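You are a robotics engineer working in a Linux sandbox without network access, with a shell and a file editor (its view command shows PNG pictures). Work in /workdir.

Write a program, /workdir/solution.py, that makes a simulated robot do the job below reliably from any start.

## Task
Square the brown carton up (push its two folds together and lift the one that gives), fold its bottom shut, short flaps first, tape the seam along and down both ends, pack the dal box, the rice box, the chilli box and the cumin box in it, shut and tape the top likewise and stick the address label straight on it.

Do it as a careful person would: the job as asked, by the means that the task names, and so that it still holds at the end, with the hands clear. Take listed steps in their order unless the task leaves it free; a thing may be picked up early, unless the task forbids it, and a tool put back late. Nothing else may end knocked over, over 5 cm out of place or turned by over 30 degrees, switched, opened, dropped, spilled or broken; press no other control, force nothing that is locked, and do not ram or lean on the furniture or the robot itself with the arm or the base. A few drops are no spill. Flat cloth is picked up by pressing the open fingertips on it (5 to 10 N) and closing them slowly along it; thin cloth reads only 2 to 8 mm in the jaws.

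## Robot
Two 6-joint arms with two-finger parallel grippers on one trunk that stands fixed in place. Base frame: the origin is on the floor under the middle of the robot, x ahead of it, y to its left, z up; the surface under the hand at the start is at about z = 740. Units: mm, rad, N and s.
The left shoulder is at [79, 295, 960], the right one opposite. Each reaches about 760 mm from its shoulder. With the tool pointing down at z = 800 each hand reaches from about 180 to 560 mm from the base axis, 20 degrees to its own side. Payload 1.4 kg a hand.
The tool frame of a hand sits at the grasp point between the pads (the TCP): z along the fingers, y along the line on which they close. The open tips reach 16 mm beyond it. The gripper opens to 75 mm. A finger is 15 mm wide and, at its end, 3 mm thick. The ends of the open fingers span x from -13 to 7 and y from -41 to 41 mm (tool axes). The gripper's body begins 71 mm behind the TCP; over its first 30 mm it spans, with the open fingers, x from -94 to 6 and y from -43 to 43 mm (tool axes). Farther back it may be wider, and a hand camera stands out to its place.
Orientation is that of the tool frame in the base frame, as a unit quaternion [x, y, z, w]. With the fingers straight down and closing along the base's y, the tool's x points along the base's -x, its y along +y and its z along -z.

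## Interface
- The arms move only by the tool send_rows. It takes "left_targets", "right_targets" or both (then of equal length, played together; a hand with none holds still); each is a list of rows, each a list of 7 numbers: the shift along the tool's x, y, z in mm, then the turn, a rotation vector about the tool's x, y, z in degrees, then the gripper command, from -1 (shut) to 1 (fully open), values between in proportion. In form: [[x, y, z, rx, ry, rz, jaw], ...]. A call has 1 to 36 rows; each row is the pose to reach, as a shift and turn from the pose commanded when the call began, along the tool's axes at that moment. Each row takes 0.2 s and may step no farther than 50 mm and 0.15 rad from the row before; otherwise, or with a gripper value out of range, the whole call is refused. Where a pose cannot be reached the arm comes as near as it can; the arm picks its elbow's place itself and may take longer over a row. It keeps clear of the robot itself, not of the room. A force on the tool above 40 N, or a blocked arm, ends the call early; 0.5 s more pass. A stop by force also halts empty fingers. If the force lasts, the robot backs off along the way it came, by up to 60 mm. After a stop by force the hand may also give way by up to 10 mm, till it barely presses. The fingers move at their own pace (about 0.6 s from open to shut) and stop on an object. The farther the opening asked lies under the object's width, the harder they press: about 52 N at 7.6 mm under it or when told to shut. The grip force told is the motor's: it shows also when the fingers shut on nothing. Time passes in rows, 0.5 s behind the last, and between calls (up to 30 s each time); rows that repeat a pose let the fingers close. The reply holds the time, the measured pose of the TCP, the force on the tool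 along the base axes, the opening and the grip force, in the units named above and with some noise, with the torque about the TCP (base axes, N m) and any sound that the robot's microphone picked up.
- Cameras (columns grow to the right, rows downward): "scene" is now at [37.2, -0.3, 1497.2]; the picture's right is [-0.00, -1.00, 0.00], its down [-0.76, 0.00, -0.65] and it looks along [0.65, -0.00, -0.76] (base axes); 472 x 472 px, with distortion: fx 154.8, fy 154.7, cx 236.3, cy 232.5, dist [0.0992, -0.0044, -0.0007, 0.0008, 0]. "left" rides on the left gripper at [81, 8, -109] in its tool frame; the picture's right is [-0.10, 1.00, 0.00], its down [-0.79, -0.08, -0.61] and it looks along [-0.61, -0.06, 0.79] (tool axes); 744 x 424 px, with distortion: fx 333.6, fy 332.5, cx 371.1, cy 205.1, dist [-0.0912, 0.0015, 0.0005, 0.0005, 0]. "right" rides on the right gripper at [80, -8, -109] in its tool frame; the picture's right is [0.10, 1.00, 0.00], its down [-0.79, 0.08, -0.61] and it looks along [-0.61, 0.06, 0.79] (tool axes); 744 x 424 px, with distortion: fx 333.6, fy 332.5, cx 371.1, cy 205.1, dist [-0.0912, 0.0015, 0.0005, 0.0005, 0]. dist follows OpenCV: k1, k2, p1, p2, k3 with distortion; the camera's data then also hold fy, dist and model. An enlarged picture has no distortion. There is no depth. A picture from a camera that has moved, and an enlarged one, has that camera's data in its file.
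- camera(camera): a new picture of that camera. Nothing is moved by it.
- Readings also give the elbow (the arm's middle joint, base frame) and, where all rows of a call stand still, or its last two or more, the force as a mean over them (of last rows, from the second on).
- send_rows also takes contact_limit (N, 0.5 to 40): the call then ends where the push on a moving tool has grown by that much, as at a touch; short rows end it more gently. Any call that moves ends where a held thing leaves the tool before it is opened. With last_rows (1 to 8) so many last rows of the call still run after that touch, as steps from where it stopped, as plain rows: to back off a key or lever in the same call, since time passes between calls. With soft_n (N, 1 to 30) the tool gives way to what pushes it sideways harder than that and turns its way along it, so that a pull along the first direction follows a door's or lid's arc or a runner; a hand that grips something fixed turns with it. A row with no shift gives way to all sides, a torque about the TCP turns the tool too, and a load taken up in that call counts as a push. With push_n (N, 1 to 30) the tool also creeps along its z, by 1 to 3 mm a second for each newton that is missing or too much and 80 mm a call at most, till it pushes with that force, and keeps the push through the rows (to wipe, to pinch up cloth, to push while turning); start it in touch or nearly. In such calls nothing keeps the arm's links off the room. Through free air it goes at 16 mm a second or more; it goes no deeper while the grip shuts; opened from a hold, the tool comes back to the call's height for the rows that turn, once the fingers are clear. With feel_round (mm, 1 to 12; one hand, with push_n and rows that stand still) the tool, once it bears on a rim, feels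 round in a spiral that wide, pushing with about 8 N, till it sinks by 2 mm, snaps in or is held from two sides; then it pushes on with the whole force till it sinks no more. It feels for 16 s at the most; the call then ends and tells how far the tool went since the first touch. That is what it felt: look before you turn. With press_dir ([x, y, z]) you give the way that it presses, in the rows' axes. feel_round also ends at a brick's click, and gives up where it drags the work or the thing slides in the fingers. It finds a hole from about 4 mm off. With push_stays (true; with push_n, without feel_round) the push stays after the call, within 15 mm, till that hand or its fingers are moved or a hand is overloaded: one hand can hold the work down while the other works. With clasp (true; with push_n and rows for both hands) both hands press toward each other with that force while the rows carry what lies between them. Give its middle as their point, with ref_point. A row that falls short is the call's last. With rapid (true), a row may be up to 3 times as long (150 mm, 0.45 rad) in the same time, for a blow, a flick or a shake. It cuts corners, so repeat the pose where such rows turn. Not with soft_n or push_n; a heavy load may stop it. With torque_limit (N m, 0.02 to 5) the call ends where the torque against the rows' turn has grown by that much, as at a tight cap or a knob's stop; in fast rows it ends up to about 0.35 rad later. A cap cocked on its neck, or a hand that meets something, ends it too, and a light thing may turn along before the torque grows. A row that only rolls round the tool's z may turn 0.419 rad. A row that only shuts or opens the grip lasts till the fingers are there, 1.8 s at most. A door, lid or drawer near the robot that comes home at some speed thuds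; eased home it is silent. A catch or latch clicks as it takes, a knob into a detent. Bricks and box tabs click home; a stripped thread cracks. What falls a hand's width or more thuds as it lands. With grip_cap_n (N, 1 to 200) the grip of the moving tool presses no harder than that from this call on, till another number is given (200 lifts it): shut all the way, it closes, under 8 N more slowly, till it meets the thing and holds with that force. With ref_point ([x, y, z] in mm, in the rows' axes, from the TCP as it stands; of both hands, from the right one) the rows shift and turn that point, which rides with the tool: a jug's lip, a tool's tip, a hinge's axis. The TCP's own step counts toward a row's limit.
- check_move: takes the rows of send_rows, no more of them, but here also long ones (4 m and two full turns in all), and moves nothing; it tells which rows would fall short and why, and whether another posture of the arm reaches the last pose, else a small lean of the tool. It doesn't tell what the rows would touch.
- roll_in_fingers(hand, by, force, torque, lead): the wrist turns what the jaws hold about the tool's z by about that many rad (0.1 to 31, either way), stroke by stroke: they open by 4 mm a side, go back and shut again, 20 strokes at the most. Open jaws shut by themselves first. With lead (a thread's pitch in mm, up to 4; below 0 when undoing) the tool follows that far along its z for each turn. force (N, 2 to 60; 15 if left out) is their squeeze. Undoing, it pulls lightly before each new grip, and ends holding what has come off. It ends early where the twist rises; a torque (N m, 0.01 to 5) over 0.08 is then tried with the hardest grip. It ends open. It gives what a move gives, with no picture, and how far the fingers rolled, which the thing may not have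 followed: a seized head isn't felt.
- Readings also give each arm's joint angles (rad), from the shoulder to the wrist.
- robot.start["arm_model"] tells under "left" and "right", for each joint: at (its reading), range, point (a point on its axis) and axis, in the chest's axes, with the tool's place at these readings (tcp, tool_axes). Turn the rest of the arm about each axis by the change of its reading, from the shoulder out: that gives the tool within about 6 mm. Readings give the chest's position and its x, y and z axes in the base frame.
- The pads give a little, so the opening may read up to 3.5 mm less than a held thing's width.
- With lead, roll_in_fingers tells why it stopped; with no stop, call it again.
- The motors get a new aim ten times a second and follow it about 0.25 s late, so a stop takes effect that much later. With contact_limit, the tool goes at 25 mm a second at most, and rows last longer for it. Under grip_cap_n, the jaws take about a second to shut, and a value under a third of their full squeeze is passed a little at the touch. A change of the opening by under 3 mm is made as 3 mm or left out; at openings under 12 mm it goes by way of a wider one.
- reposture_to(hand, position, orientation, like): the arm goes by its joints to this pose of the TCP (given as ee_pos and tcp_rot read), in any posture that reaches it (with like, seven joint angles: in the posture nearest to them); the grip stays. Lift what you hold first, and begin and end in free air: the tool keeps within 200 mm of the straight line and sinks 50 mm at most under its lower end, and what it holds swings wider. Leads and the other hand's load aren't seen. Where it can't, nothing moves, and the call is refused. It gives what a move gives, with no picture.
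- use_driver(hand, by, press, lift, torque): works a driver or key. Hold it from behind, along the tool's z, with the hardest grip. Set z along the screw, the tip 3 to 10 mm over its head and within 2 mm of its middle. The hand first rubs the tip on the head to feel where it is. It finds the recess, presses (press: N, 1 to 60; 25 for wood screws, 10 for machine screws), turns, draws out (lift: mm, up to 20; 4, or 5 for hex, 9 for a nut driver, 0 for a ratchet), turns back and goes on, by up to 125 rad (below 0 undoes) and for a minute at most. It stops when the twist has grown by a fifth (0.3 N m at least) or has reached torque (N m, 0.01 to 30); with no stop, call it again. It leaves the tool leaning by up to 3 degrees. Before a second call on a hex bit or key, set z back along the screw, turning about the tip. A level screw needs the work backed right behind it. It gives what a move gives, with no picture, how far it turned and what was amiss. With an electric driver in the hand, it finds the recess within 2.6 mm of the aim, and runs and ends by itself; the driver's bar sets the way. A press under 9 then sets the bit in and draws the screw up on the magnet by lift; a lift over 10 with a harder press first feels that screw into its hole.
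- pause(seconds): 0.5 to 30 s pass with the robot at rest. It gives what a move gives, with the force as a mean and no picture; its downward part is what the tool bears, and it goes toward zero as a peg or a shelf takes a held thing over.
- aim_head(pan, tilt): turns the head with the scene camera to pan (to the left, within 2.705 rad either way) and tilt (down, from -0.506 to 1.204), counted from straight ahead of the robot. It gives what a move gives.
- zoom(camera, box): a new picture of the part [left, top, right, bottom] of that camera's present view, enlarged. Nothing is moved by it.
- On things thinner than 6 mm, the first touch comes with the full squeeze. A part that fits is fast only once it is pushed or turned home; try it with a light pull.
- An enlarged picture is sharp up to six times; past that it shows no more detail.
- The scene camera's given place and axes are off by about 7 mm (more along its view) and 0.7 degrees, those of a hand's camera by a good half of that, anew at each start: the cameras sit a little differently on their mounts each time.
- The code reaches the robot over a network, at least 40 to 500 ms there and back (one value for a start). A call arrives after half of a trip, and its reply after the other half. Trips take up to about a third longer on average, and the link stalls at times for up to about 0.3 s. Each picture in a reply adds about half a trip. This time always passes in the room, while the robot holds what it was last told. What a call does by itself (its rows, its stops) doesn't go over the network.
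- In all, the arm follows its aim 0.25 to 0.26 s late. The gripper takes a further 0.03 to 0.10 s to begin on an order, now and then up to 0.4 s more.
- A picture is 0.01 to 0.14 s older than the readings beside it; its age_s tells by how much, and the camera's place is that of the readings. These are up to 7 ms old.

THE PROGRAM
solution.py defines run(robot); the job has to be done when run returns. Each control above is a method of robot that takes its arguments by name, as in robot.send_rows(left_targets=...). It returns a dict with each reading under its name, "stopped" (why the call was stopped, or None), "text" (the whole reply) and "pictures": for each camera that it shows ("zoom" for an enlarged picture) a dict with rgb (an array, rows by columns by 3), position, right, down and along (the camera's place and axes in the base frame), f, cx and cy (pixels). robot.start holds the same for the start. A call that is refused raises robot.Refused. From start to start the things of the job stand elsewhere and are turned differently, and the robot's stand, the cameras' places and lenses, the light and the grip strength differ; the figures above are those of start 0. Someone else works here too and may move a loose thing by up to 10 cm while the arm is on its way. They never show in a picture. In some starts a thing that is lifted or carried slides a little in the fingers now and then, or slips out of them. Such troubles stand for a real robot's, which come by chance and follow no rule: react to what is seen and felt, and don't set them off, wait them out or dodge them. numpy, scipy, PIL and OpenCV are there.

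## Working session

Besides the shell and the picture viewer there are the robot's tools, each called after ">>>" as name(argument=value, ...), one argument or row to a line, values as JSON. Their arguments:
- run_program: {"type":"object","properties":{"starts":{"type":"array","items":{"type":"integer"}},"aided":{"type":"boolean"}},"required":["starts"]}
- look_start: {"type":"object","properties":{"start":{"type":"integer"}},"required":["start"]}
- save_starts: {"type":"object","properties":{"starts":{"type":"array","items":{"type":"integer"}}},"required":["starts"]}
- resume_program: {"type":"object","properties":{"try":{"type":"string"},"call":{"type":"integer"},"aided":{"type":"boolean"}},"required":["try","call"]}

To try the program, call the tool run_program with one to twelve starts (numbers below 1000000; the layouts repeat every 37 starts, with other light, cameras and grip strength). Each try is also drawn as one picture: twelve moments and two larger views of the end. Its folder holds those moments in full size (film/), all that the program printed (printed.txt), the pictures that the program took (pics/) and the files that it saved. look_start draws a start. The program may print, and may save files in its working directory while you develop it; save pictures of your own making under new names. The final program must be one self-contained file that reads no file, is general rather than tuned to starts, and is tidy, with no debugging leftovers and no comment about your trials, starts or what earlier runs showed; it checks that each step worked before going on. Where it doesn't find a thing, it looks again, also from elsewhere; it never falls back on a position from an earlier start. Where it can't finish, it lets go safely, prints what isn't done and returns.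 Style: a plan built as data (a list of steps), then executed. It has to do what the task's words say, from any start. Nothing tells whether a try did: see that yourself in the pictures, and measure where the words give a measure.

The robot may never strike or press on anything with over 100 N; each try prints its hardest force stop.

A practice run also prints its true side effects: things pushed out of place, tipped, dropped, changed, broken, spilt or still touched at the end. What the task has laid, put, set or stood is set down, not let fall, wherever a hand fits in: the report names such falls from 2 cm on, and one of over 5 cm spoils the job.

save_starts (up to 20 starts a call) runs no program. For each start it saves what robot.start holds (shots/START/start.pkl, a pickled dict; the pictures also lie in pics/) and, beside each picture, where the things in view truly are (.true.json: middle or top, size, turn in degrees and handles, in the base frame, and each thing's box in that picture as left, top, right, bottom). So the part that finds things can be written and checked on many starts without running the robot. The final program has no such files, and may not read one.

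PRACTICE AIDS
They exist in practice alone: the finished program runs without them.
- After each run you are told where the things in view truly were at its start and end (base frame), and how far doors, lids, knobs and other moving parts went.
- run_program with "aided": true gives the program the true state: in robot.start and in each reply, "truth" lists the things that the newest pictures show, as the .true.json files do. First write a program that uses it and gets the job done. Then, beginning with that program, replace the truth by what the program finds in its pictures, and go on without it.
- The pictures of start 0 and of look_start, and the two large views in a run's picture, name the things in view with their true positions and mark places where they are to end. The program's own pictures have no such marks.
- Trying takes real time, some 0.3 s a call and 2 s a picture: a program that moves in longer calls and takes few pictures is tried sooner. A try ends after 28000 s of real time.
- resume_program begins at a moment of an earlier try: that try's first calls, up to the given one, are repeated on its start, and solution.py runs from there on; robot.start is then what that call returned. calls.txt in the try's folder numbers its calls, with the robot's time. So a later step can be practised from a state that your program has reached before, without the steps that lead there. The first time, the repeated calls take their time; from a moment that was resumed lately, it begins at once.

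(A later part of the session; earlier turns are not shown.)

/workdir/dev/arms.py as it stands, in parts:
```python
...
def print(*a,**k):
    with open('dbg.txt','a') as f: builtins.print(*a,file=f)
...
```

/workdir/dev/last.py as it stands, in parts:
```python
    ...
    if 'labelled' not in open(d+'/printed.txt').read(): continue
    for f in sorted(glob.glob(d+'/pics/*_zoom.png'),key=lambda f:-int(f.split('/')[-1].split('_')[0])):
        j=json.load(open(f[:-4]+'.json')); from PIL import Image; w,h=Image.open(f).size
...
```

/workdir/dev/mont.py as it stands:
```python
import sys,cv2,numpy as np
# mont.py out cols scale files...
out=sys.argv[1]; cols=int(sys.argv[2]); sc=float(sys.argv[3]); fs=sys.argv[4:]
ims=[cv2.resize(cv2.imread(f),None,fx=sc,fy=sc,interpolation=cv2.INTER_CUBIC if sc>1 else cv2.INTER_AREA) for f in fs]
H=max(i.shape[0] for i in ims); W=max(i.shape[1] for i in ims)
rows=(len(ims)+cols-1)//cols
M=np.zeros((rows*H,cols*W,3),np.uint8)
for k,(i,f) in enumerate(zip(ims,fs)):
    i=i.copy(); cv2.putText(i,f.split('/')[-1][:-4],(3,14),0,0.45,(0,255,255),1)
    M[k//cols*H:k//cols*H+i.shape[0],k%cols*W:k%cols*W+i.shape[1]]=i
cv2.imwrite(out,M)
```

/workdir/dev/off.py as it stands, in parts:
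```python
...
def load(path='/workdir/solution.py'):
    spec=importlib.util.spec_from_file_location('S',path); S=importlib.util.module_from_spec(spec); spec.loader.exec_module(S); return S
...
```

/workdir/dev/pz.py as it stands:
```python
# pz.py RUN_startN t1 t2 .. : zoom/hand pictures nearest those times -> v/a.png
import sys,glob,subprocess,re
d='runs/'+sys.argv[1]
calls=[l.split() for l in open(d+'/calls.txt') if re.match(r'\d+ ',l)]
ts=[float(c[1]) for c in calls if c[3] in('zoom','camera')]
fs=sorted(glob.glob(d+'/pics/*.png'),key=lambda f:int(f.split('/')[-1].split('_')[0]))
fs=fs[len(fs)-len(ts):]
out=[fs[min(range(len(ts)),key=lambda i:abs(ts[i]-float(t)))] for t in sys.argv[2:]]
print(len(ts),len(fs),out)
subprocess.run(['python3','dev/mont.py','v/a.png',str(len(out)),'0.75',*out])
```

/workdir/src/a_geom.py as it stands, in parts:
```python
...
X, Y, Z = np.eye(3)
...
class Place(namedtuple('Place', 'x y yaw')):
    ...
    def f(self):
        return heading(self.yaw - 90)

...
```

View /workdir/v/a.png

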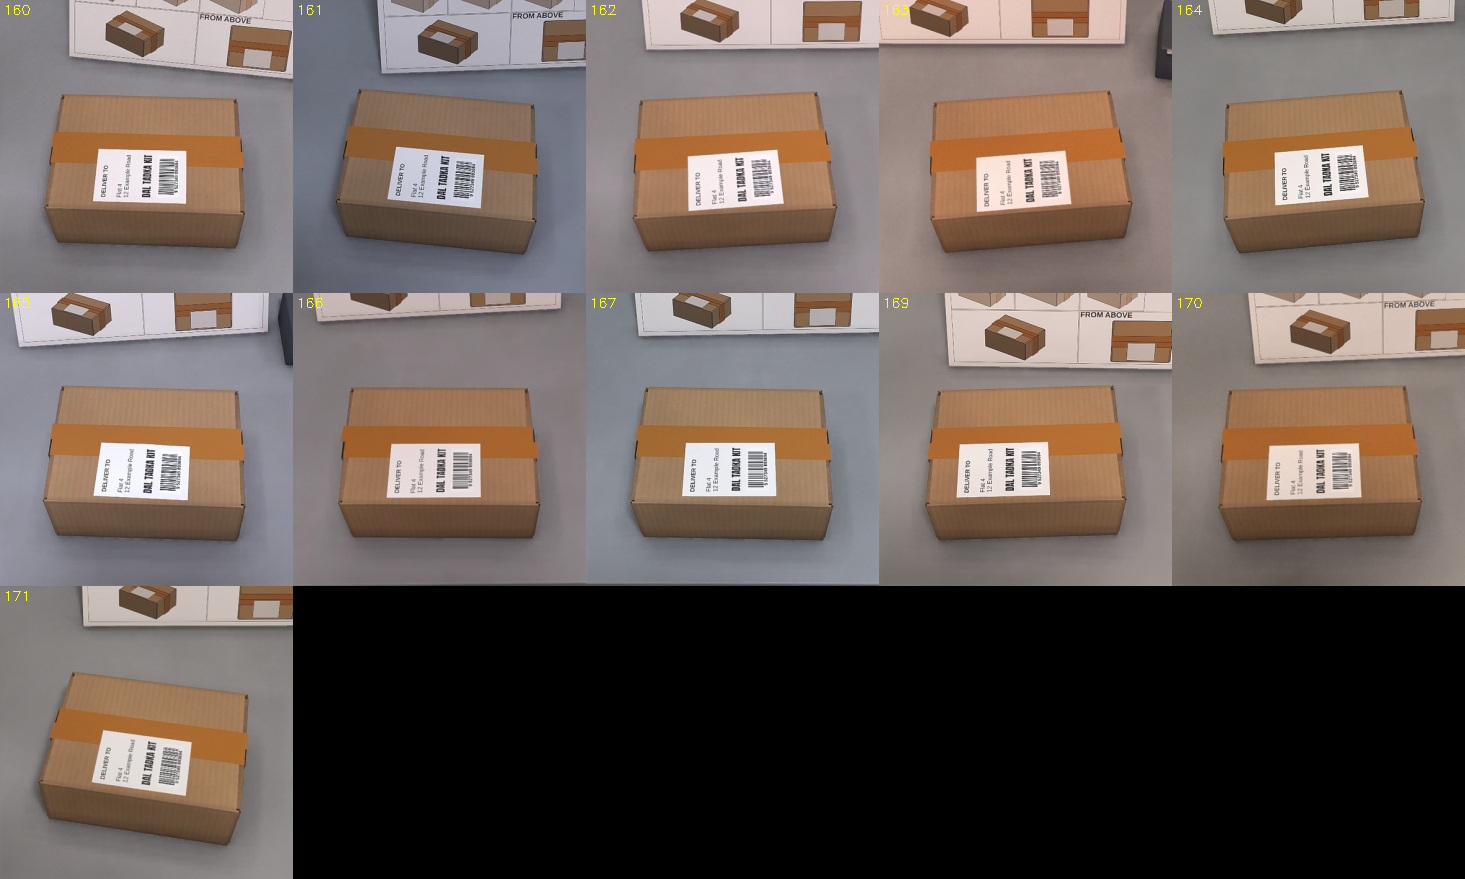

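View /workdir/runs/136_start172/film.png

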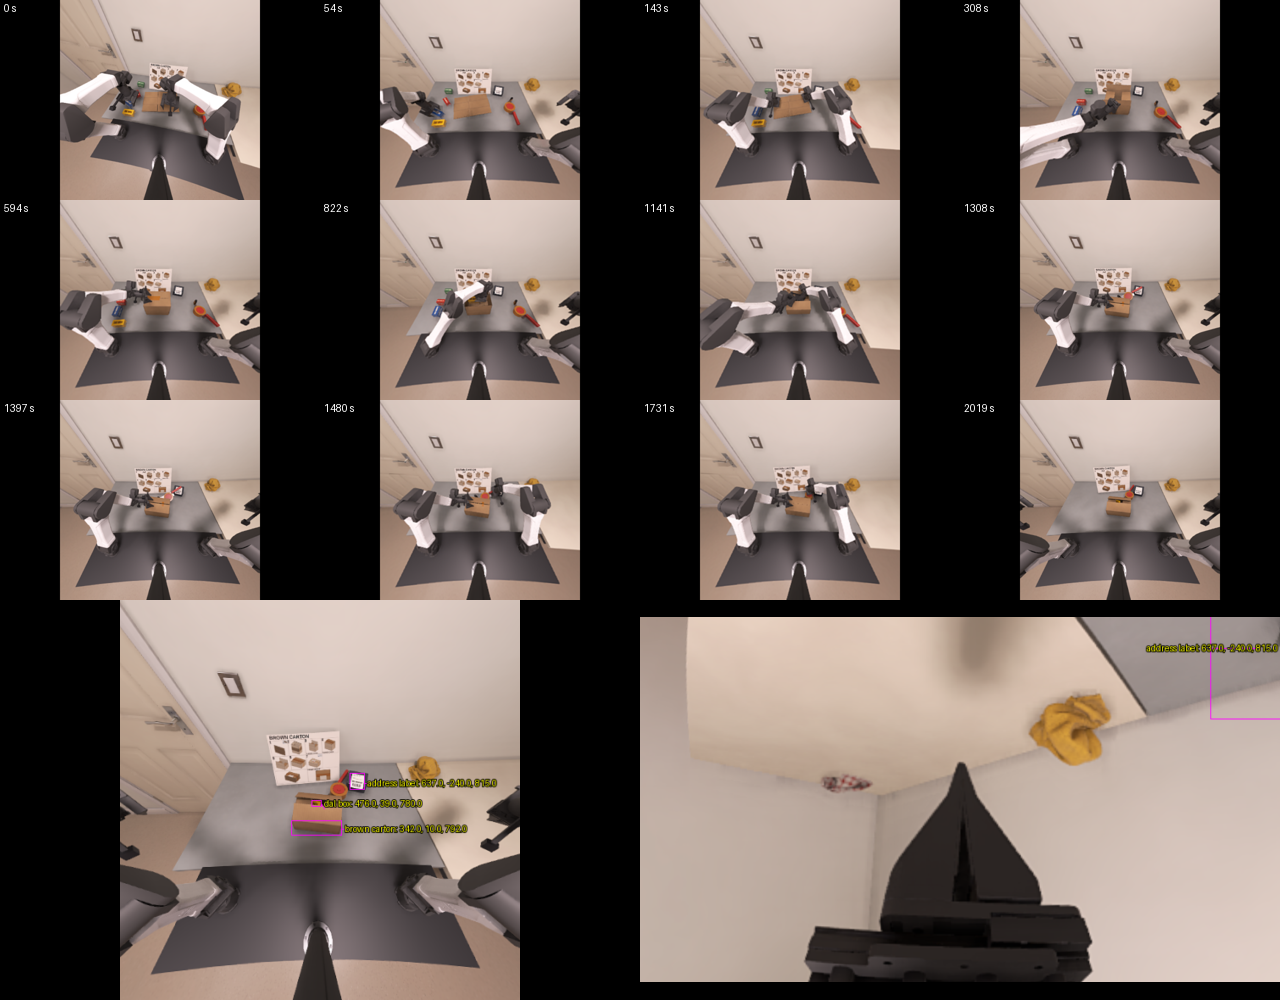

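```bash
cd /workdir && P=runs/136_start172/pics; ls $P | grep png | awk -F_ '$1>=575 && $1<=640' | tr '\n' ' '; awk '$2>1130 && $2<1310' runs/136_start172/calls.txt | awk '{printf "%s:%s:%s ", $1,$2,$4}'; echo; grep -n "def tape\b" -A62 src/e_job.py; grep -n "def bring_gun" -A40 src/e_job.py
```

```text
575_scene.png 576_zoom.png 577_zoom.png 578_zoom.png 580_scene.png 582_scene.png 583_zoom.png 584_zoom.png 585_zoom.png 587_scene.png 589_right.png 591_right.png 593_right.png 595_zoom.png 601_zoom.png 602_zoom.png 603_zoom.png 604_zoom.png 606_scene.png 607_zoom.png 608_zoom.png 609_zoom.png 611_scene.png 613_scene.png 614_zoom.png 615_zoom.png 616_zoom.png 618_scene.png 620_right.png 622_right.png 624_right.png 626_zoom.png 632_zoom.png 638_zoom.png 639_zoom.png 640_zoom.png 440:1141.1:pause 441:1149.2:send_rows 442:1151.2:send_rows 443:1151.6:zoom 444:1158.6:send_rows 445:1161.4:send_rows 446:1169.1:send_rows 447:1172.5:send_rows 448:1172.8:zoom 449:1175.9:zoom 450:1180.9:send_rows 451:1189.0:send_rows 452:1190.5:send_rows 453:1192.1:send_rows 454:1192.4:zoom 455:1198.8:send_rows 456:1205.6:send_rows 457:1207.4:send_rows 458:1212.9:send_rows 459:1213.2:zoom 460:1216.2:zoom 461:1221.5:send_rows 462:1221.9:camera 463:1224.2:send_rows 464:1224.5:camera 465:1227.1:send_rows 466:1229.1:send_rows 467:1230.8:send_rows 468:1231.2:zoom 469:1235.7:send_rows 470:1242.6:send_rows 471:1245.4:send_rows 472:1247.6:send_rows 473:1251.0:send_rows 474:1253.0:send_rows 475:1254.0:send_rows 476:1260.3:send_rows 477:1260.6:zoom 478:1263.7:zoom 479:1264.1:zoom 480:1264.8:zoom 481:1265.3:zoom 482:1265.8:zoom 483:1269.1:zoom 484:1275.3:send_rows 485:1280.4:send_rows 486:1284.3:send_rows 487:1287.3:send_rows 488:1292.2:send_rows 489:1292.5:zoom 490:1293.4:zoom 491:1293.9:zoom 492:1294.4:zoom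 493:1297.2:aim_head 494:1297.5:camera 495:1298.0:zoom 496:1298.5:zoom 497:1299.0:zoom 498:1301.0:aim_head 499:1301.3:camera 500:1304.1:aim_head 501:1304.4:camera 502:1304.9:zoom 503:1305.4:zoom 504:1305.9:zoom 505:1307.9:aim_head 506:1308.2:camera 
794:    def tape(self, side, up_to):
795-        """Tapes the right end and the seam from there up to that point, which the left hand holds down till it is seen."""
796-        self.look(side)
797-        for attempt in range(5):
798-            if not self.pressed or self.strayed() or abs(self.carton.local(self.rig.tip('left'))[1]) > 24 or min(self.joints[:2]) < 35:
799-                self.let_go(side)
800-                self.hold_down(side, up_to == 0)
801-            self.park_gun()
802-            try:
803-                self.take_gun(True)
804-                self.roll_tape(side)
805-                self.lay_gun(self.gun_park, True)
806-            except Slipped:
807-                self.free_hand('right')
808-            bare = self.eyes.bare_seam(self.look(side), side)
809-            grep(self, 'bare %s' % bare[[0, -1]] if np.any(bare < up_to) else 'taped')
810-            if not np.any(bare < up_to) and self.eyes.taped_end(self.carton, side) >= TAPE_DOWN[side]:
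811-                self.let_go(side)
812-                self.park_gun()
813-                return
814-        raise Trouble('the tape did not stick')
815-
816-    def check_seam(self, side):
817-        """Looks at the whole seam with the hands away, and tapes again where it is bare."""
818-        for attempt in range(3):
819-            bare = self.eyes.bare_seam(self.look(side), side)
820-            grep(self, 'seam %s' % bare)
821-            if len(bare) < 2:
822-                return
823-            if bare[0] > 0:
824-                self.turn_round(side)
825-            self.hold_down(side)
826-            self.tape(side, 0)
827-        raise Trouble('the seam is not taped all along')
828-
829-    def roll_tape(self, side):
830-        """Feels where the roller is, and rolls it the way that it pays the tape out, which depends on how the gun lay."""
831-        rig, top = self.rig, FACE[side]
832-        gun = Roller(rig, self.look(side), self.eyes.gun_face)
833-        end, far, crest = -END - ROLLER_RADIUS, HALF + ROLLER_SIDE, top + ROLLER_RADIUS
834-        hold = lambda *force: rig.move(holding(gun.c, top, *force))
835-        rig.move({**on_gun(self.gun, True, 190, True), **holding(gun.c, top, 22)}, step=30)
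836-        rig.swing(gun.at((-230, 0, top + 70)))
837-        gun.fly((-45, 0, top + 70), (-45, 0, crest + 15))
838-        gun.feel(2, -45, 0, crest, down=2.5)
839-        grep(self, 'touch')
840-        gun.fly((-45, 0, top + 45), (-25, far + 30, top + 45), (-25, far + 30, top - 30))
841-        gun.feel(1, -25, far, top - 30, across=-3)
842-        grep(self, 'side')
843-        gun.fly((-25, far + 25, top - 28), (-25, far + 25, top + 50), (-80, 30, top + 50), (end - 35, 0, top + 45))
844-        gun.fly((end - 30, 0, top - 20))
845-        gun.roll(end - 30, 0, top - 30)
846-        hold(22, 2)
847-        gun.feel(0, end, 0, top - 30, along=4.5)
848-        grep(self, 'feel')
849-
850-        def along_wall(first, last):
851-            """The tape is heard as it comes off the roll; if it isn't, the roller runs beside the seam."""
852-            for aside in (13, -26, 13):
853-                rig.heard = ''
854-                gun.roll(end, 0, first, along=5)
855-                grep(self, 'wall')
856-                gun.roll(end, 0, last, along=5)
387:    def bring_gun(self, place, within=30):
388-        """Has the gun lie at the place, by way of its parking place if one grip can't do it."""
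389-        aim, to = place, None
390-        for attempt in range(6):
391-            gun = self.find_gun()
392-            miss = wrap(np.array(gun) - place)
393-            if gun.distance(place) < min(30, within + 4 * attempt) and abs(miss[2]) < 9:
394-                return
395-            if to == aim and gun.distance(place) < 60 and abs(miss[2]) < 20:
396-                aim = Place(*(aim - miss))
397-            taping, to = max(((taping, to) for to in (aim, self.gun_park) for taping in (False, True)),
398-                             key=lambda way: min(margin(on_gun(gun, way[0])), margin(on_gun(way[1], way[0])), 2))
399-            try:
400-                self.take_gun(taping)
401-                self.rig.move(on_gun(self.gun, taping, 100, True), step=25)
402-                self.lay_gun(to, taping)
403-            except Slipped:
404-                self.free_hand('right')
405-                to = None
406-        raise Trouble('could not put the tape gun in its place')
407-
408-    def park_gun(self):
409-        self.bring_gun(self.gun_park)
410-
411-    def return_gun(self):
412-        """A gun that has come to lie on its other face has its roll on the other side of the handle."""
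413-        self.find_gun()
414-        self.bring_gun(self.gun_home.moved(t=-18 * (self.eyes.gun_face < 0)), 16)
415-
416-    # -- squaring up
417-
418-    def place_flat(self):
419-        """Drags the flat carton with a fingertip on each end."""
420-        rig, to = self.rig, self.flat_spot
421-        if Room(covered(self.find_gun(), GUN_SHAPE)).lack(to, PRISING_ZONE, 0):
422-            self.park_gun()
423-        on = lambda at, z, force=0, moving=False: {
424-            h: pressing(h, at.at(s, 0, z), force, moving * (to.at(s) - c.at(s)))[h] for h, s in (('left', 60), ('right', -230))}
425-        for attempt in range(3):
426-            c = self.look('lying')
427-            if c.distance(to) < 18 and abs(c.yaw - to.yaw) < 4:
```

```bash
cd /workdir && P=runs/136_start172/pics; ls $P | grep png | awk -F_ '$1>=495 && $1<=575' | tr '\n' ' '; python3 dev/pz.py 136_start172 1231 1261 1266 1269 1292 1420 1480 1560 2000
```

```text
498_zoom.png 503_zoom.png 504_zoom.png 509_zoom.png 515_zoom.png 516_zoom.png 518_right.png 520_right.png 524_zoom.png 533_zoom.png 534_zoom.png 535_zoom.png 536_zoom.png 537_zoom.png 538_zoom.png 539_zoom.png 546_zoom.png 547_zoom.png 548_zoom.png 549_zoom.png 551_scene.png 552_zoom.png 553_zoom.png 554_zoom.png 556_scene.png 558_scene.png 559_zoom.png 560_zoom.png 561_zoom.png 563_scene.png 564_zoom.png 570_zoom.png 571_zoom.png 572_zoom.png 573_zoom.png 575_scene.png 223 223 ['runs/136_start172/pics/524_zoom.png', 'runs/136_start172/pics/533_zoom.png', 'runs/136_start172/pics/538_zoom.png', 'runs/136_start172/pics/539_zoom.png', 'runs/136_start172/pics/546_zoom.png', 'runs/136_start172/pics/624_right.png', 'runs/136_start172/pics/642_zoom.png', 'runs/136_start172/pics/672_zoom.png', 'runs/136_start172/pics/798_zoom.png']
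```

View /workdir/v/a.png

```text
read_image /workdir/v/a.png failed: ret.returncode=1, ret.stderr=b'convert: the picture is 5022x354 pixels; each side may be at most 4096\n'
```

```bash
cd /workdir && P=runs/136_start172/pics; python3 dev/mont.py v/a.png 4 0.75 $P/524_zoom.png $P/533_zoom.png $P/539_zoom.png $P/564_zoom.png $P/642_zoom.png $P/672_zoom.png $P/712_zoom.png $P/798_zoom.png
```

```text
(no output)
```

View /workdir/v/a.png

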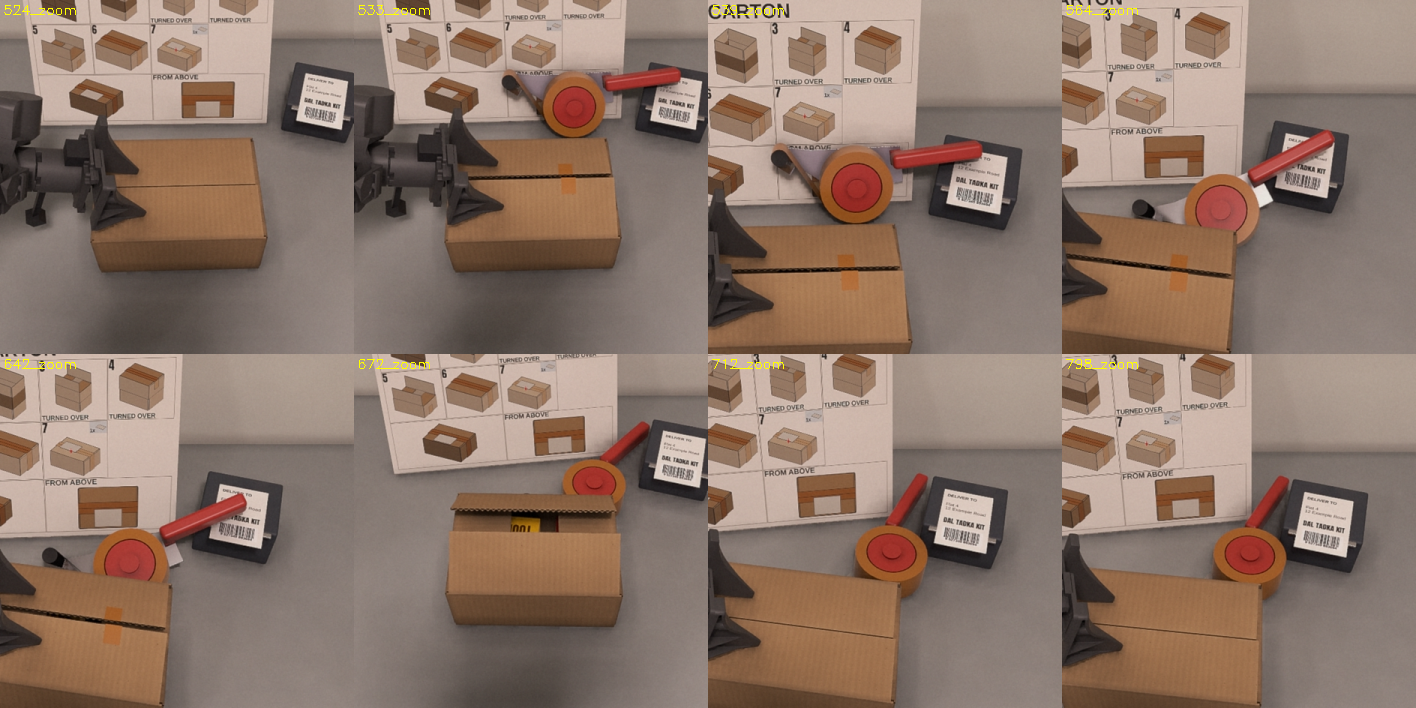

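```bash
cd /workdir && cat > /tmp/v.py <<'E'
import glob,json,numpy as np,cv2,re
rows=[];packs=[]
for d in sorted(glob.glob('runs/136_start*')):
    s=d.split('start')[1]
    if s=='172': continue
    num=lambda f:int(f.split('/')[-1].split('_')[0])
    ends=[f for f in sorted(glob.glob(d+'/pics/*_right.png'),key=num) if num(f)>30 and json.load(open(f[:-4]+'.json'))['along'][1]>0.45]
    lefts=[f for f in sorted(glob.glob(d+'/pics/*_left.png'),key=num) if num(f)>30 and json.load(open(f[:-4]+'.json'))['position'][2]>1100 and abs(json.load(open(f[:-4]+'.json'))['position'][1])<220]
    print(s,[num(f) for f in ends],[num(f) for f in lefts])
    tile=lambda f,t:cv2.putText(cv2.resize(cv2.imread(f),(260,148)),t,(3,14),0,0.45,(0,255,255),1)
    ims=[tile(f,'%s/%d'%(s,num(f))) for f in ends[:5]]
    ims+=[np.zeros((148,260,3),np.uint8)]*(5-len(ims))
    rows.append(np.hstack(ims+[tile(lefts[-1],'%s/%d'%(s,num(lefts[-1])))]))
cv2.imwrite('v/a.png',np.vstack(rows))
E
python3 /tmp/v.py
```

```text
160 [197, 199, 254, 291, 293, 347, 531, 533, 582, 626, 628, 677] []Traceback (most recent call last):
  File "/tmp/v.py", line 13, in <module>
    rows.append(np.hstack(ims+[tile(lefts[-1],'%s/%d'%(s,num(lefts[-1])))]))
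                                    ~~~~~^^^^
IndexError: list index out of range
```

View /workdir/v/a.png

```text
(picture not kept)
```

```bash
cd /workdir && cat > /tmp/v.py <<'E'
import glob,json,numpy as np,cv2,re
rows=[]
num=lambda f:int(f.split('/')[-1].split('_')[0])
J=lambda f:json.load(open(f[:-4]+'.json'))
for d in sorted(glob.glob('runs/136_start*')):
    s=d.split('start')[1]
    if s=='172': continue
    R=[f for f in sorted(glob.glob(d+'/pics/*_right.png'),key=num) if num(f)>30]
    ends=[f for f in R if J(f)['along'][1]>0.45 and J(f)['position'][1]>-400 and all(abs(num(g)-num(f))!=2 for g in R)]
    L=[f for f in sorted(glob.glob(d+'/pics/*_left.png'),key=num) if num(f)>30]
    print(s,'ends',[num(f) for f in ends],'right',len(R),'left',[num(f) for f in L])
    tile=lambda f,t:cv2.putText(cv2.resize(cv2.imread(f),(260,148)),t,(3,14),0,0.45,(0,255,255),1)
    ims=[tile(f,'%s/%d'%(s,num(f))) for f in ends[:5]]
    ims+=[np.zeros((148,260,3),np.uint8)]*(5-len(ims))
    rows.append(np.hstack(ims+[tile(L[-1],'%s/%d'%(s,num(L[-1])))]))
cv2.imwrite('v/b.png',np.vstack(rows))
E
python3 /tmp/v.py
```

```text
160 ends [254, 347, 582, 677] right 16 left [59, 76, 95, 379, 395, 405, 412, 432, 454, 474]
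161 ends [265, 353, 560, 649] right 16 left [57, 75, 92, 109, 385, 405, 426, 456]
162 ends [283, 378, 609, 709] right 20 left [57, 76, 94, 97, 114, 409, 429, 449, 460, 468, 484, 503]
163 ends [248, 344, 546, 648] right 16 left [56, 74, 376, 396, 416, 436]
164 ends [252, 350, 563, 653] right 16 left [58, 76, 382, 402, 422, 442, 457]
165 ends [254, 345, 550, 643] right 16 left [56, 65, 83, 377, 398, 418, 438]
166 ends [250, 343, 564, 652] right 16 left [59, 77, 375, 395, 410, 430, 450]
167 ends [248, 338, 578, 680] right 16 left [57, 75, 92, 380, 411, 427, 447, 466]
169 ends [259, 359, 575, 676] right 16 left [60, 79, 97, 391, 410, 441, 461]
170 ends [266, 359, 571, 668] right 16 left [57, 75, 92, 109, 391, 411, 422, 429, 449, 468]
171 ends [400, 493, 700, 792] right 30 left [56, 74, 92, 524, 544, 563, 583, 589, 596]
```

View /workdir/v/b.png

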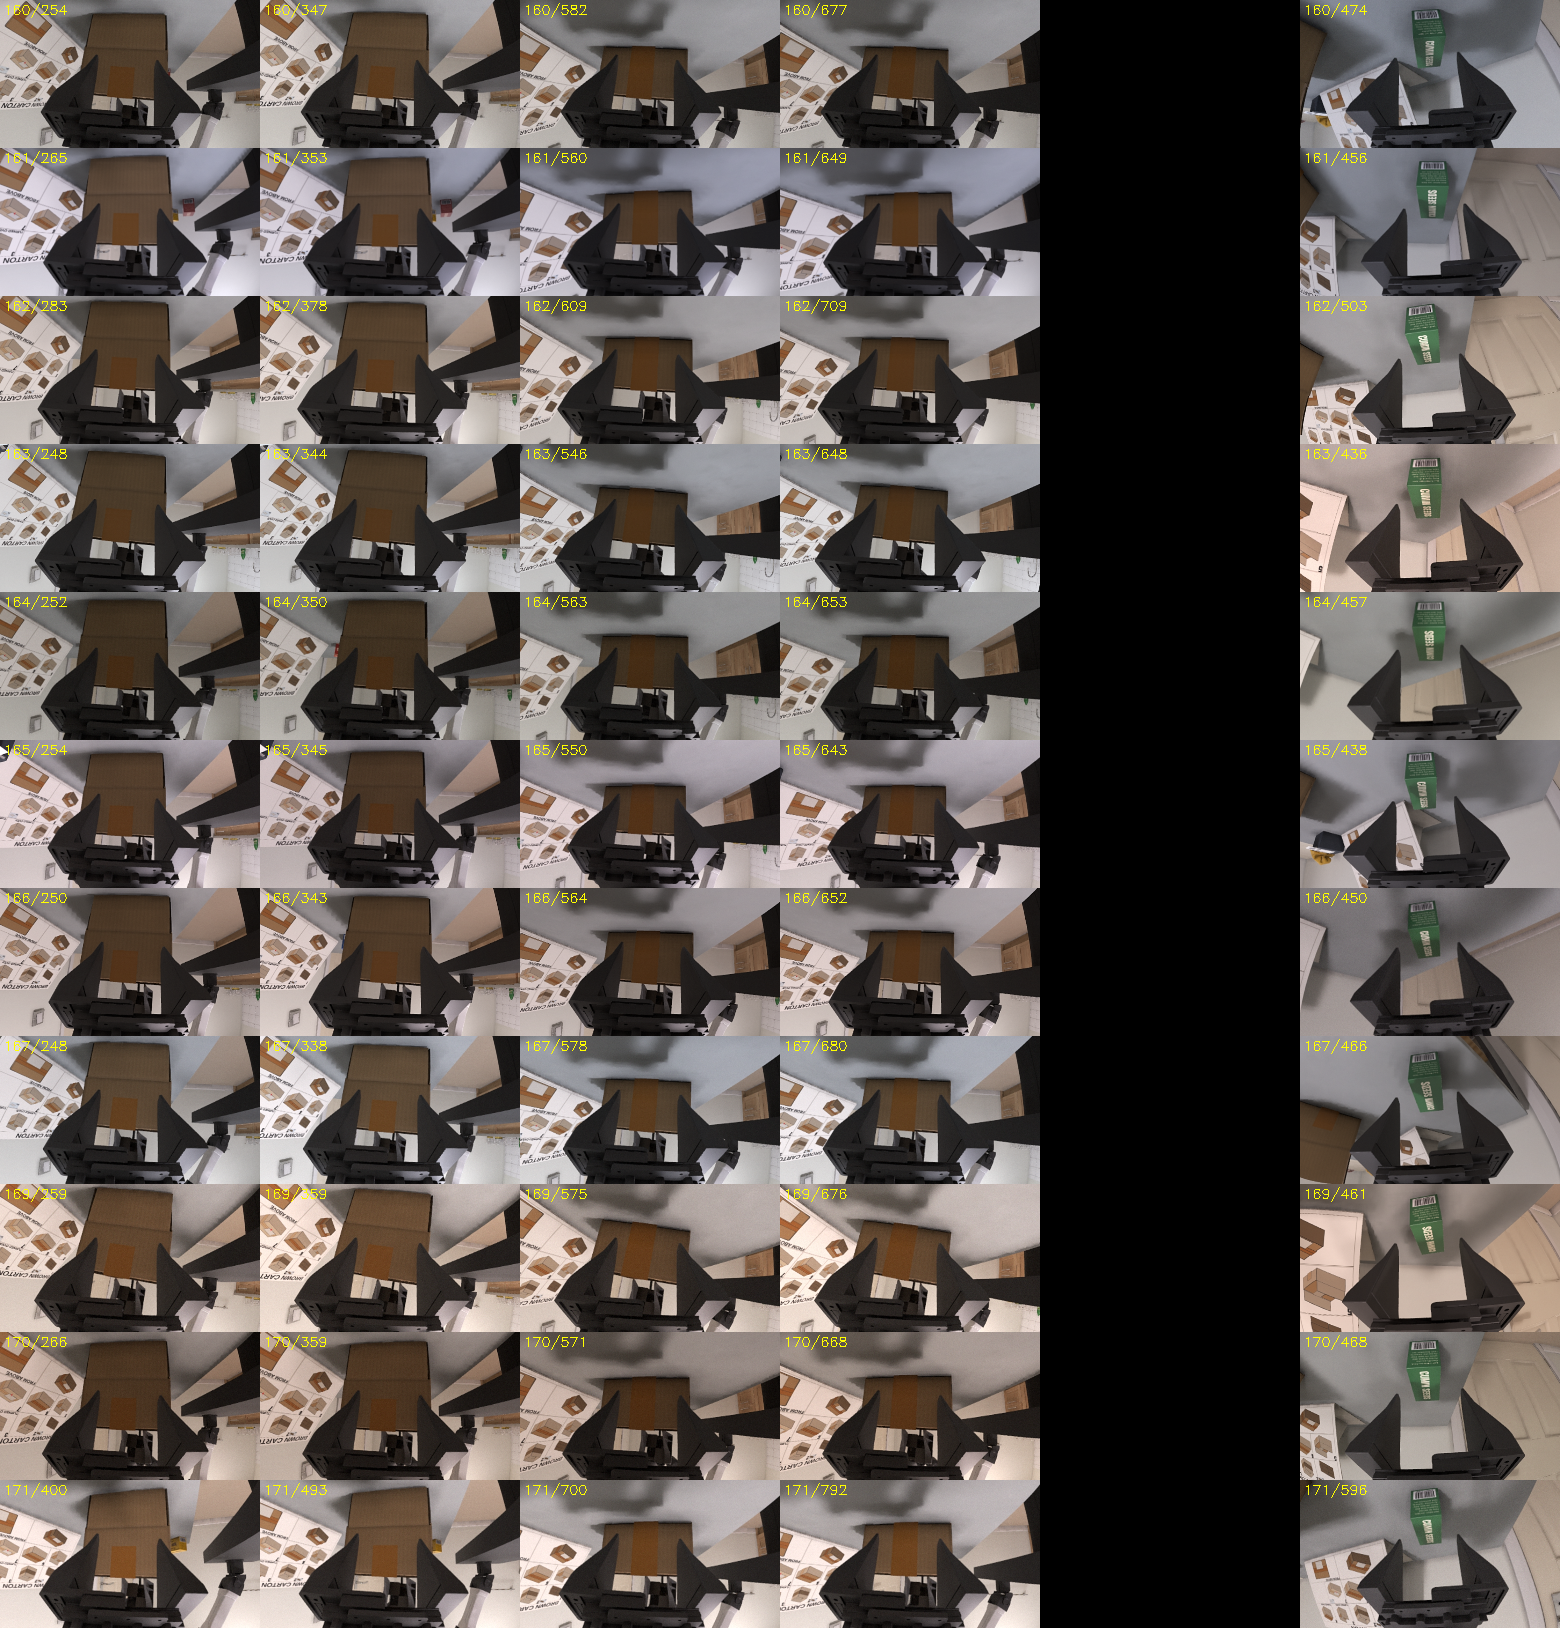

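```bash
cd /workdir && cat > /tmp/v.py <<'E'
import glob,json,numpy as np,cv2,re
num=lambda f:int(f.split('/')[-1].split('_')[0])
J=lambda f:json.load(open(f[:-4]+'.json'))
def centre(f):
    j=J(f); h,w=cv2.imread(f).shape[:2]
    ray=np.array(j['along'])+np.array(j['right'])*(w/2-j['cx'])/j['f']+np.array(j['down'])*(h/2-j['cy'])/j['f']
    return np.array(j['position'])+ray*(850-j['position'][2])/ray[2]
tile=lambda f,t:cv2.putText(cv2.resize(cv2.imread(f),(250,250)),t,(3,14),0,0.45,(0,255,255),1)
A=[];B=[]
for d in sorted(glob.glob('runs/136_start*')):
    s=d.split('start')[1]
    if s=='172': continue
    Z=sorted(glob.glob(d+'/pics/*_zoom.png'),key=num)
    L=max(num(f) for f in glob.glob(d+'/pics/*_left.png'))
    z=[f for f in Z if num(f)>L+12 and abs(centre(f)[1])<130][0]
    A.append(tile(z,'%s/%d'%(s,num(z))))
    R=[f for f in sorted(glob.glob(d+'/pics/*_right.png'),key=num) if num(f)>30]
    ends=[f for f in R if J(f)['along'][1]>0.45 and J(f)['position'][1]>-400 and all(abs(num(g)-num(f))!=2 for g in R)]
    z=[f for f in Z if num(f)>num(ends[1])+2 and abs(centre(f)[1])<130][1]
    B.append(tile(z,'%s/%d'%(s,num(z))))
    print(s,[num(f) for f in R])
A.append(A[0]*0);B.append(A[0]*0)
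cv2.imwrite('v/b.png',np.vstack([np.hstack(X[i:i+6]) for X in (A,B) for i in (0,6)]))
E
python3 /tmp/v.py; grep -n "    def pack\b" -A34 src/e_job.py
```

```text
160 [137, 139, 197, 199, 254, 291, 293, 347, 531, 533, 582, 626, 628, 677, 720, 722]
161 [149, 151, 209, 211, 265, 304, 306, 353, 514, 516, 560, 603, 605, 649, 698, 700]
162 [153, 155, 222, 224, 283, 321, 323, 378, 561, 563, 609, 651, 653, 709, 755, 757, 769, 771, 783, 785]
163 [92, 94, 190, 192, 248, 287, 289, 344, 493, 495, 546, 590, 592, 648, 693, 695]
164 [94, 96, 191, 193, 252, 291, 293, 350, 515, 517, 563, 605, 607, 653, 695, 697]
165 [102, 105, 200, 202, 254, 292, 294, 345, 496, 498, 550, 591, 593, 643, 685, 687]
166 [120, 122, 192, 194, 250, 290, 292, 343, 508, 510, 564, 605, 607, 652, 695, 697]
167 [134, 136, 194, 196, 248, 287, 289, 338, 524, 526, 578, 618, 620, 680, 722, 724]
169 [138, 140, 198, 200, 259, 298, 301, 359, 518, 520, 575, 619, 621, 676, 722, 724]
170 [149, 151, 218, 220, 266, 305, 307, 359, 526, 528, 571, 614, 616, 668, 714, 716]
171 [134, 136, 195, 197, 214, 216, 229, 231, 264, 266, 268, 296, 298, 300, 327, 329, 342, 344, 400, 439, 441, 493, 653, 655, 700, 739, 741, 792, 838, 840]
264:    def pack(self, name):
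265-        """Brings the box where it can be gripped for its slot, puts it in and sees that it is there."""
266-        grips, moves, slips = packing_grips(name), 0, 0
267-        for attempt in range(7):
268-            c = self.centre('open', FACE['top'] - 35)
269-            at, box = self.find_box(name)
270-            try:
271-                if moves < 2 and min(self.hindrance(at, box, g) for g in grips) + 8 * slips > 14:
272-                    self.move_box(name, self.free_place(name, Room(covered(c, patch(-240, 240, -190, 190)))))
273-                    moves, slips = moves + 1, 0
274-                    continue
275-                packed = self.put_in(*self.take_box(name, grips, lambda box, grip: 0))
276-            except Slipped:
277-                self.lost(name)
278-                packed, slips = self.eyes.packed(name, c), slips + 1
279-            self.rig.rest('left')
280-            if packed:
281-                del self.boxes[name]
282-                return
283-        raise Trouble('the %s box is not in the carton' % name)
284-
285-    def put_in(self, box, grip):
286-        """The hand is wider than the box, so it goes down between the flaps before it goes aside to the box's row.
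287-
288-        Tells whether the box went in; if it meets something at every place tried, it is set back on the table."""
289-        rig, at = self.rig, self.boxes[box.name]
290-        beside = lambda lift: on_box(self.carton.moved(265), box, grip._replace(turn=0), lift)
291-        self.carry(on_box(at, box, grip, 50), on_box(at, box, grip, 120), step=25)
292-        rig.swing(beside(125), beside(255))
293-        c, width = self.look('open'), rig.gap('left')
294-        over = lambda *how: over_slot(c, box, *how)
295-        rig.swing(over(250, 0.3, 0.65), over(200, 0.3, 0.65), hold=1)
296-        self.carry(over(160, 0.3, 0.65), over(110, 0.6, 0.95), step=15)
297-        for across, along in ((0.9, 1), (0.55, 0.9), (1.3, 1), (0.9, 1.15)):
298-            rig.move(over(95, across, along), over(42, across, along), step=12, hold=2)
```

View /workdir/v/b.png

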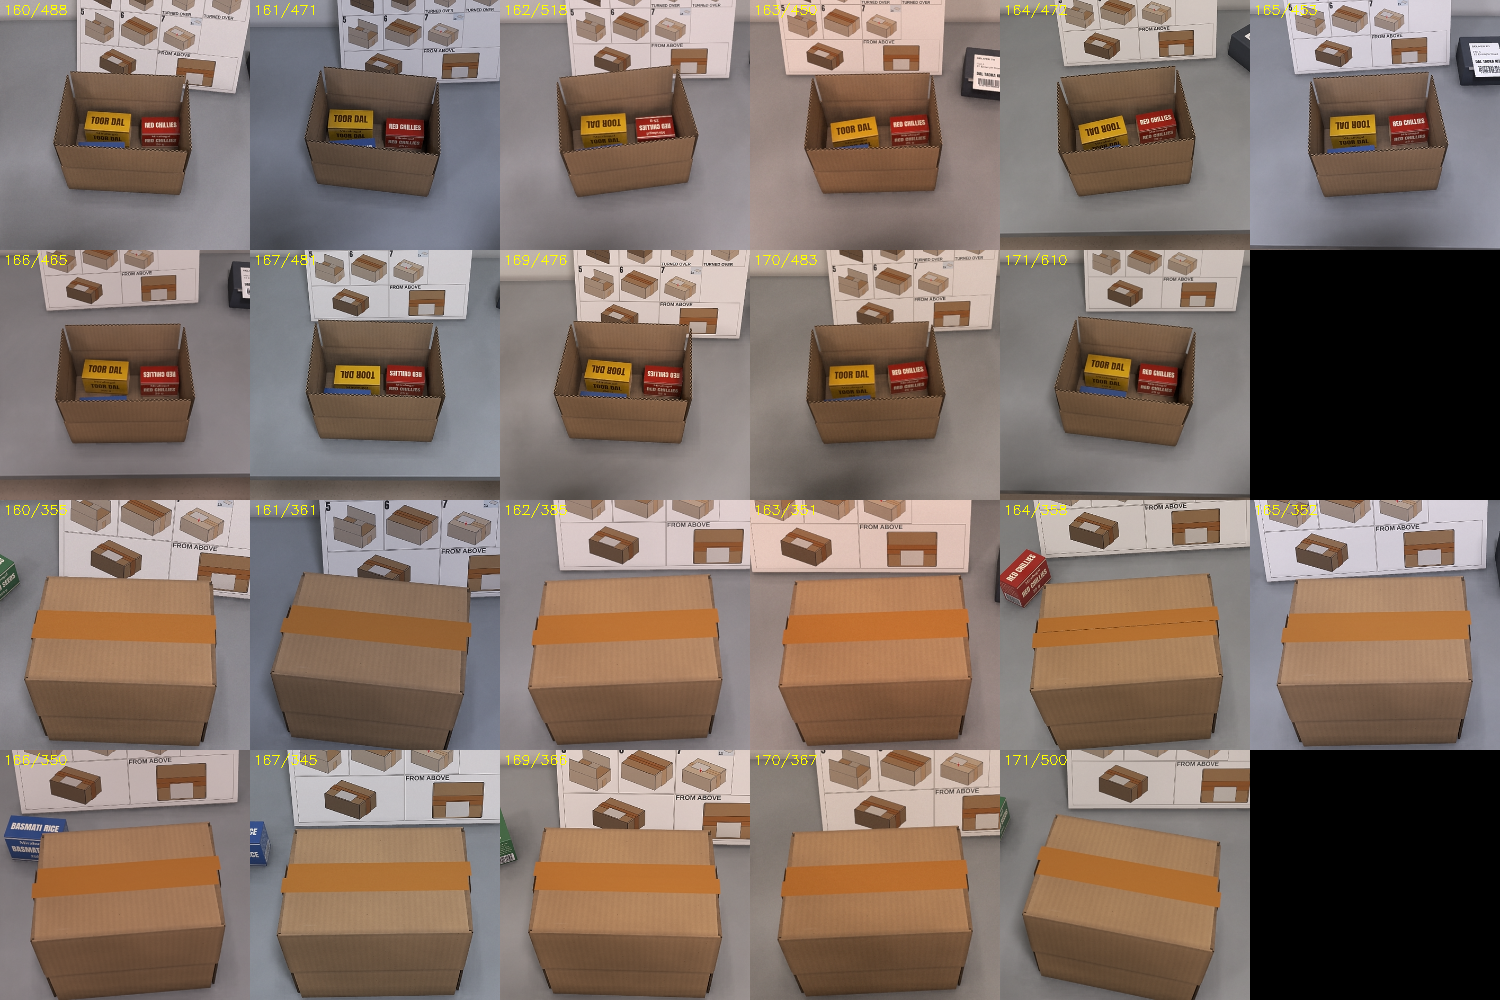

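```bash
cd /workdir && P=runs/136_start164/pics; ls $P | grep zoom.png | awk -F_ '$1>=255 && $1<=362' | tr '\n' ' '; ls runs/136_start164/film; python3 - <<'E'
import cv2,numpy as np,glob
P='runs/136_start164/pics/'
num=lambda f:int(f.split('/')[-1].split('_')[0])
Z=[f for f in sorted(glob.glob(P+'*_zoom.png'),key=num) if 340<num(f)<360]
ims=[cv2.putText(cv2.resize(cv2.imread(f),(472,472)),f.split('/')[-1],(3,14),0,0.5,(0,255,255),1) for f in (Z[0],Z[1],Z[-2],Z[-1])]
fl=sorted(glob.glob('runs/136_start164/film/*'))
print(fl[-3:])
cv2.imwrite('v/b.png',np.hstack(ims))
E
```

```text
258_zoom.png 259_zoom.png 261_zoom.png 268_zoom.png 275_zoom.png 284_zoom.png 287_zoom.png 288_zoom.png 297_zoom.png 347_zoom.png 348_zoom.png 355_zoom.png 356_zoom.png 358_zoom.png 359_zoom.png 360_zoom.png 361_zoom.png 362_zoom.png 00_0s.png
01_31s.png
02_85s.png
03_131s.png
04_229s.png
05_364s.png
06_561s.png
07_734s.png
08_910s.png
09_1075s.png
10_1328s.png
11_1608s.png
['runs/136_start164/film/09_1075s.png', 'runs/136_start164/film/10_1328s.png', 'runs/136_start164/film/11_1608s.png']
```

View /workdir/v/b.png

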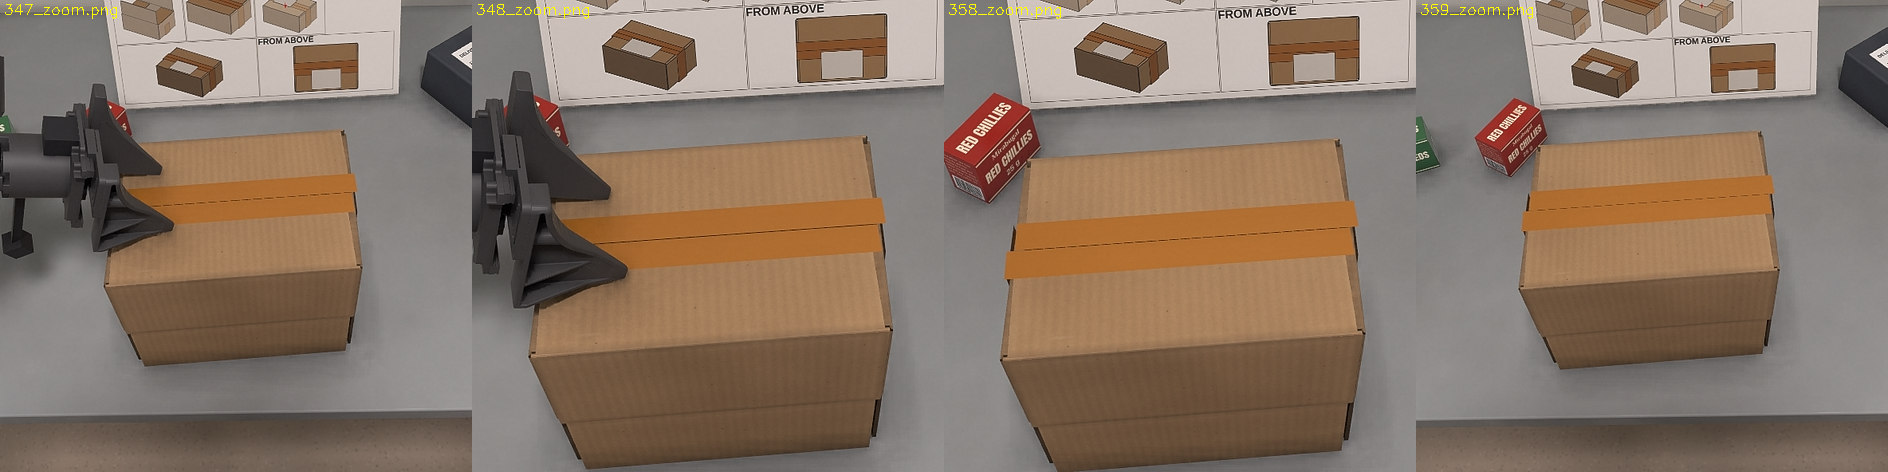

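View /workdir/runs/136_start164/film.png

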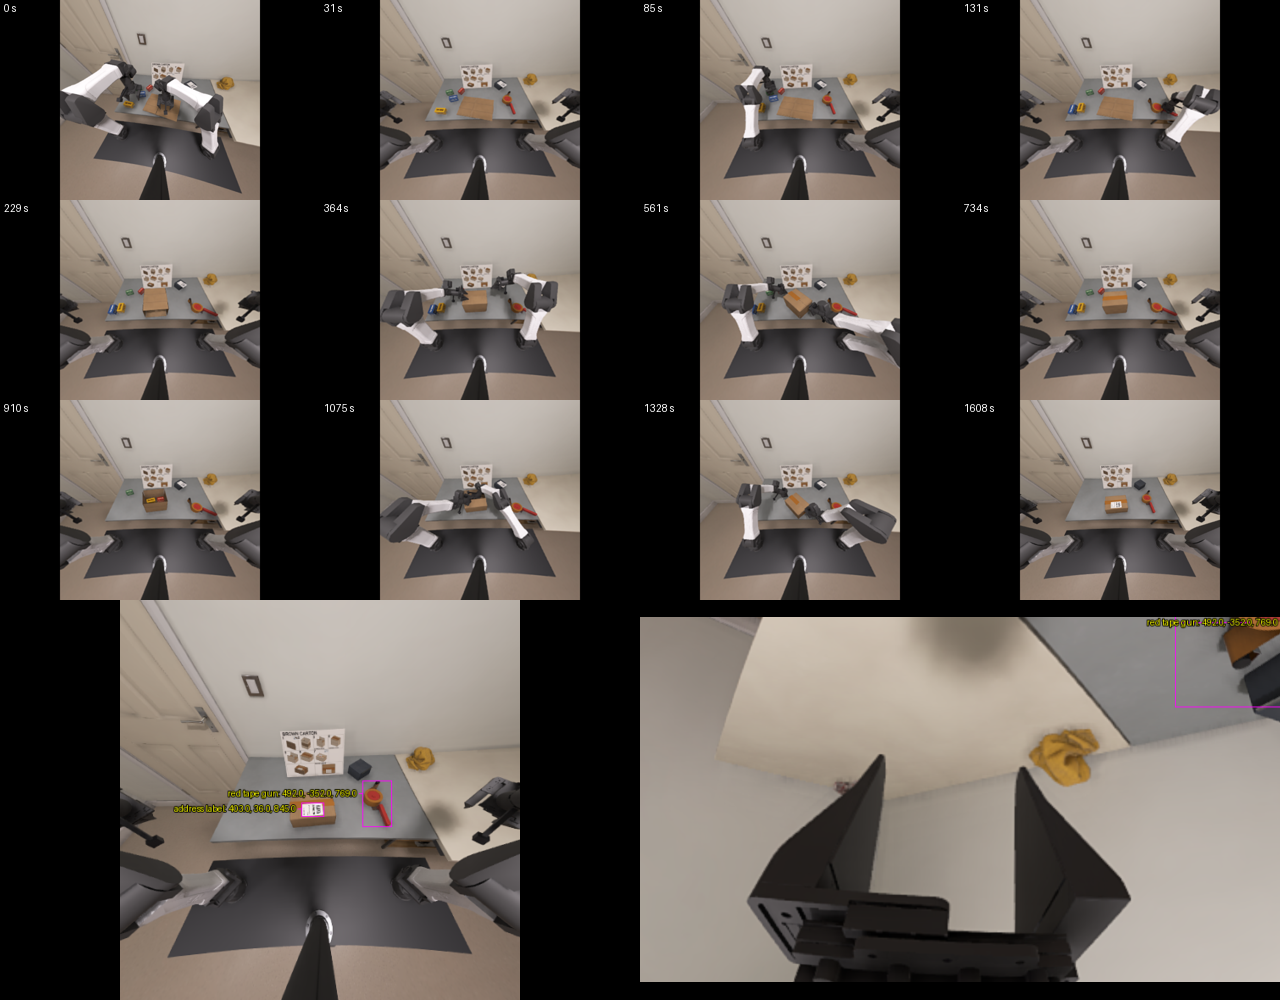

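```bash
cd /workdir && python3 - <<'E'
import cv2,numpy as np,glob
num=lambda f:int(f.split('/')[-1].split('_')[0])
rows=[]
def row(s,lo,hi,kinds=('zoom','left'),pick=None):
    F=[f for f in sorted(glob.glob(f'runs/136_start{s}/pics/*.png'),key=num) if lo<=num(f)<=hi and f.split('_')[-1][:-4] in kinds]
    if len(F)>9: F=[F[int(round(i))] for i in np.linspace(0,len(F)-1,9)]
    ims=[cv2.putText(cv2.resize(cv2.imread(f),(185,185)),'%s/%d'%(s,num(f)),(3,14),0,0.45,(0,255,255),1) for f in F]
    rows.append(np.hstack(ims+[ims[0]*0]*(9-len(ims))))
row(171,190,262,('zoom',)); row(171,262,345,('zoom',)); row(171,580,597); row(162,750,800,('zoom',)); row(162,446,470); row(160,390,413); row(170,408,430); row(165,53,84)
cv2.imwrite('v/b.png',np.vstack(rows))
E
```

```text
(no output)
```

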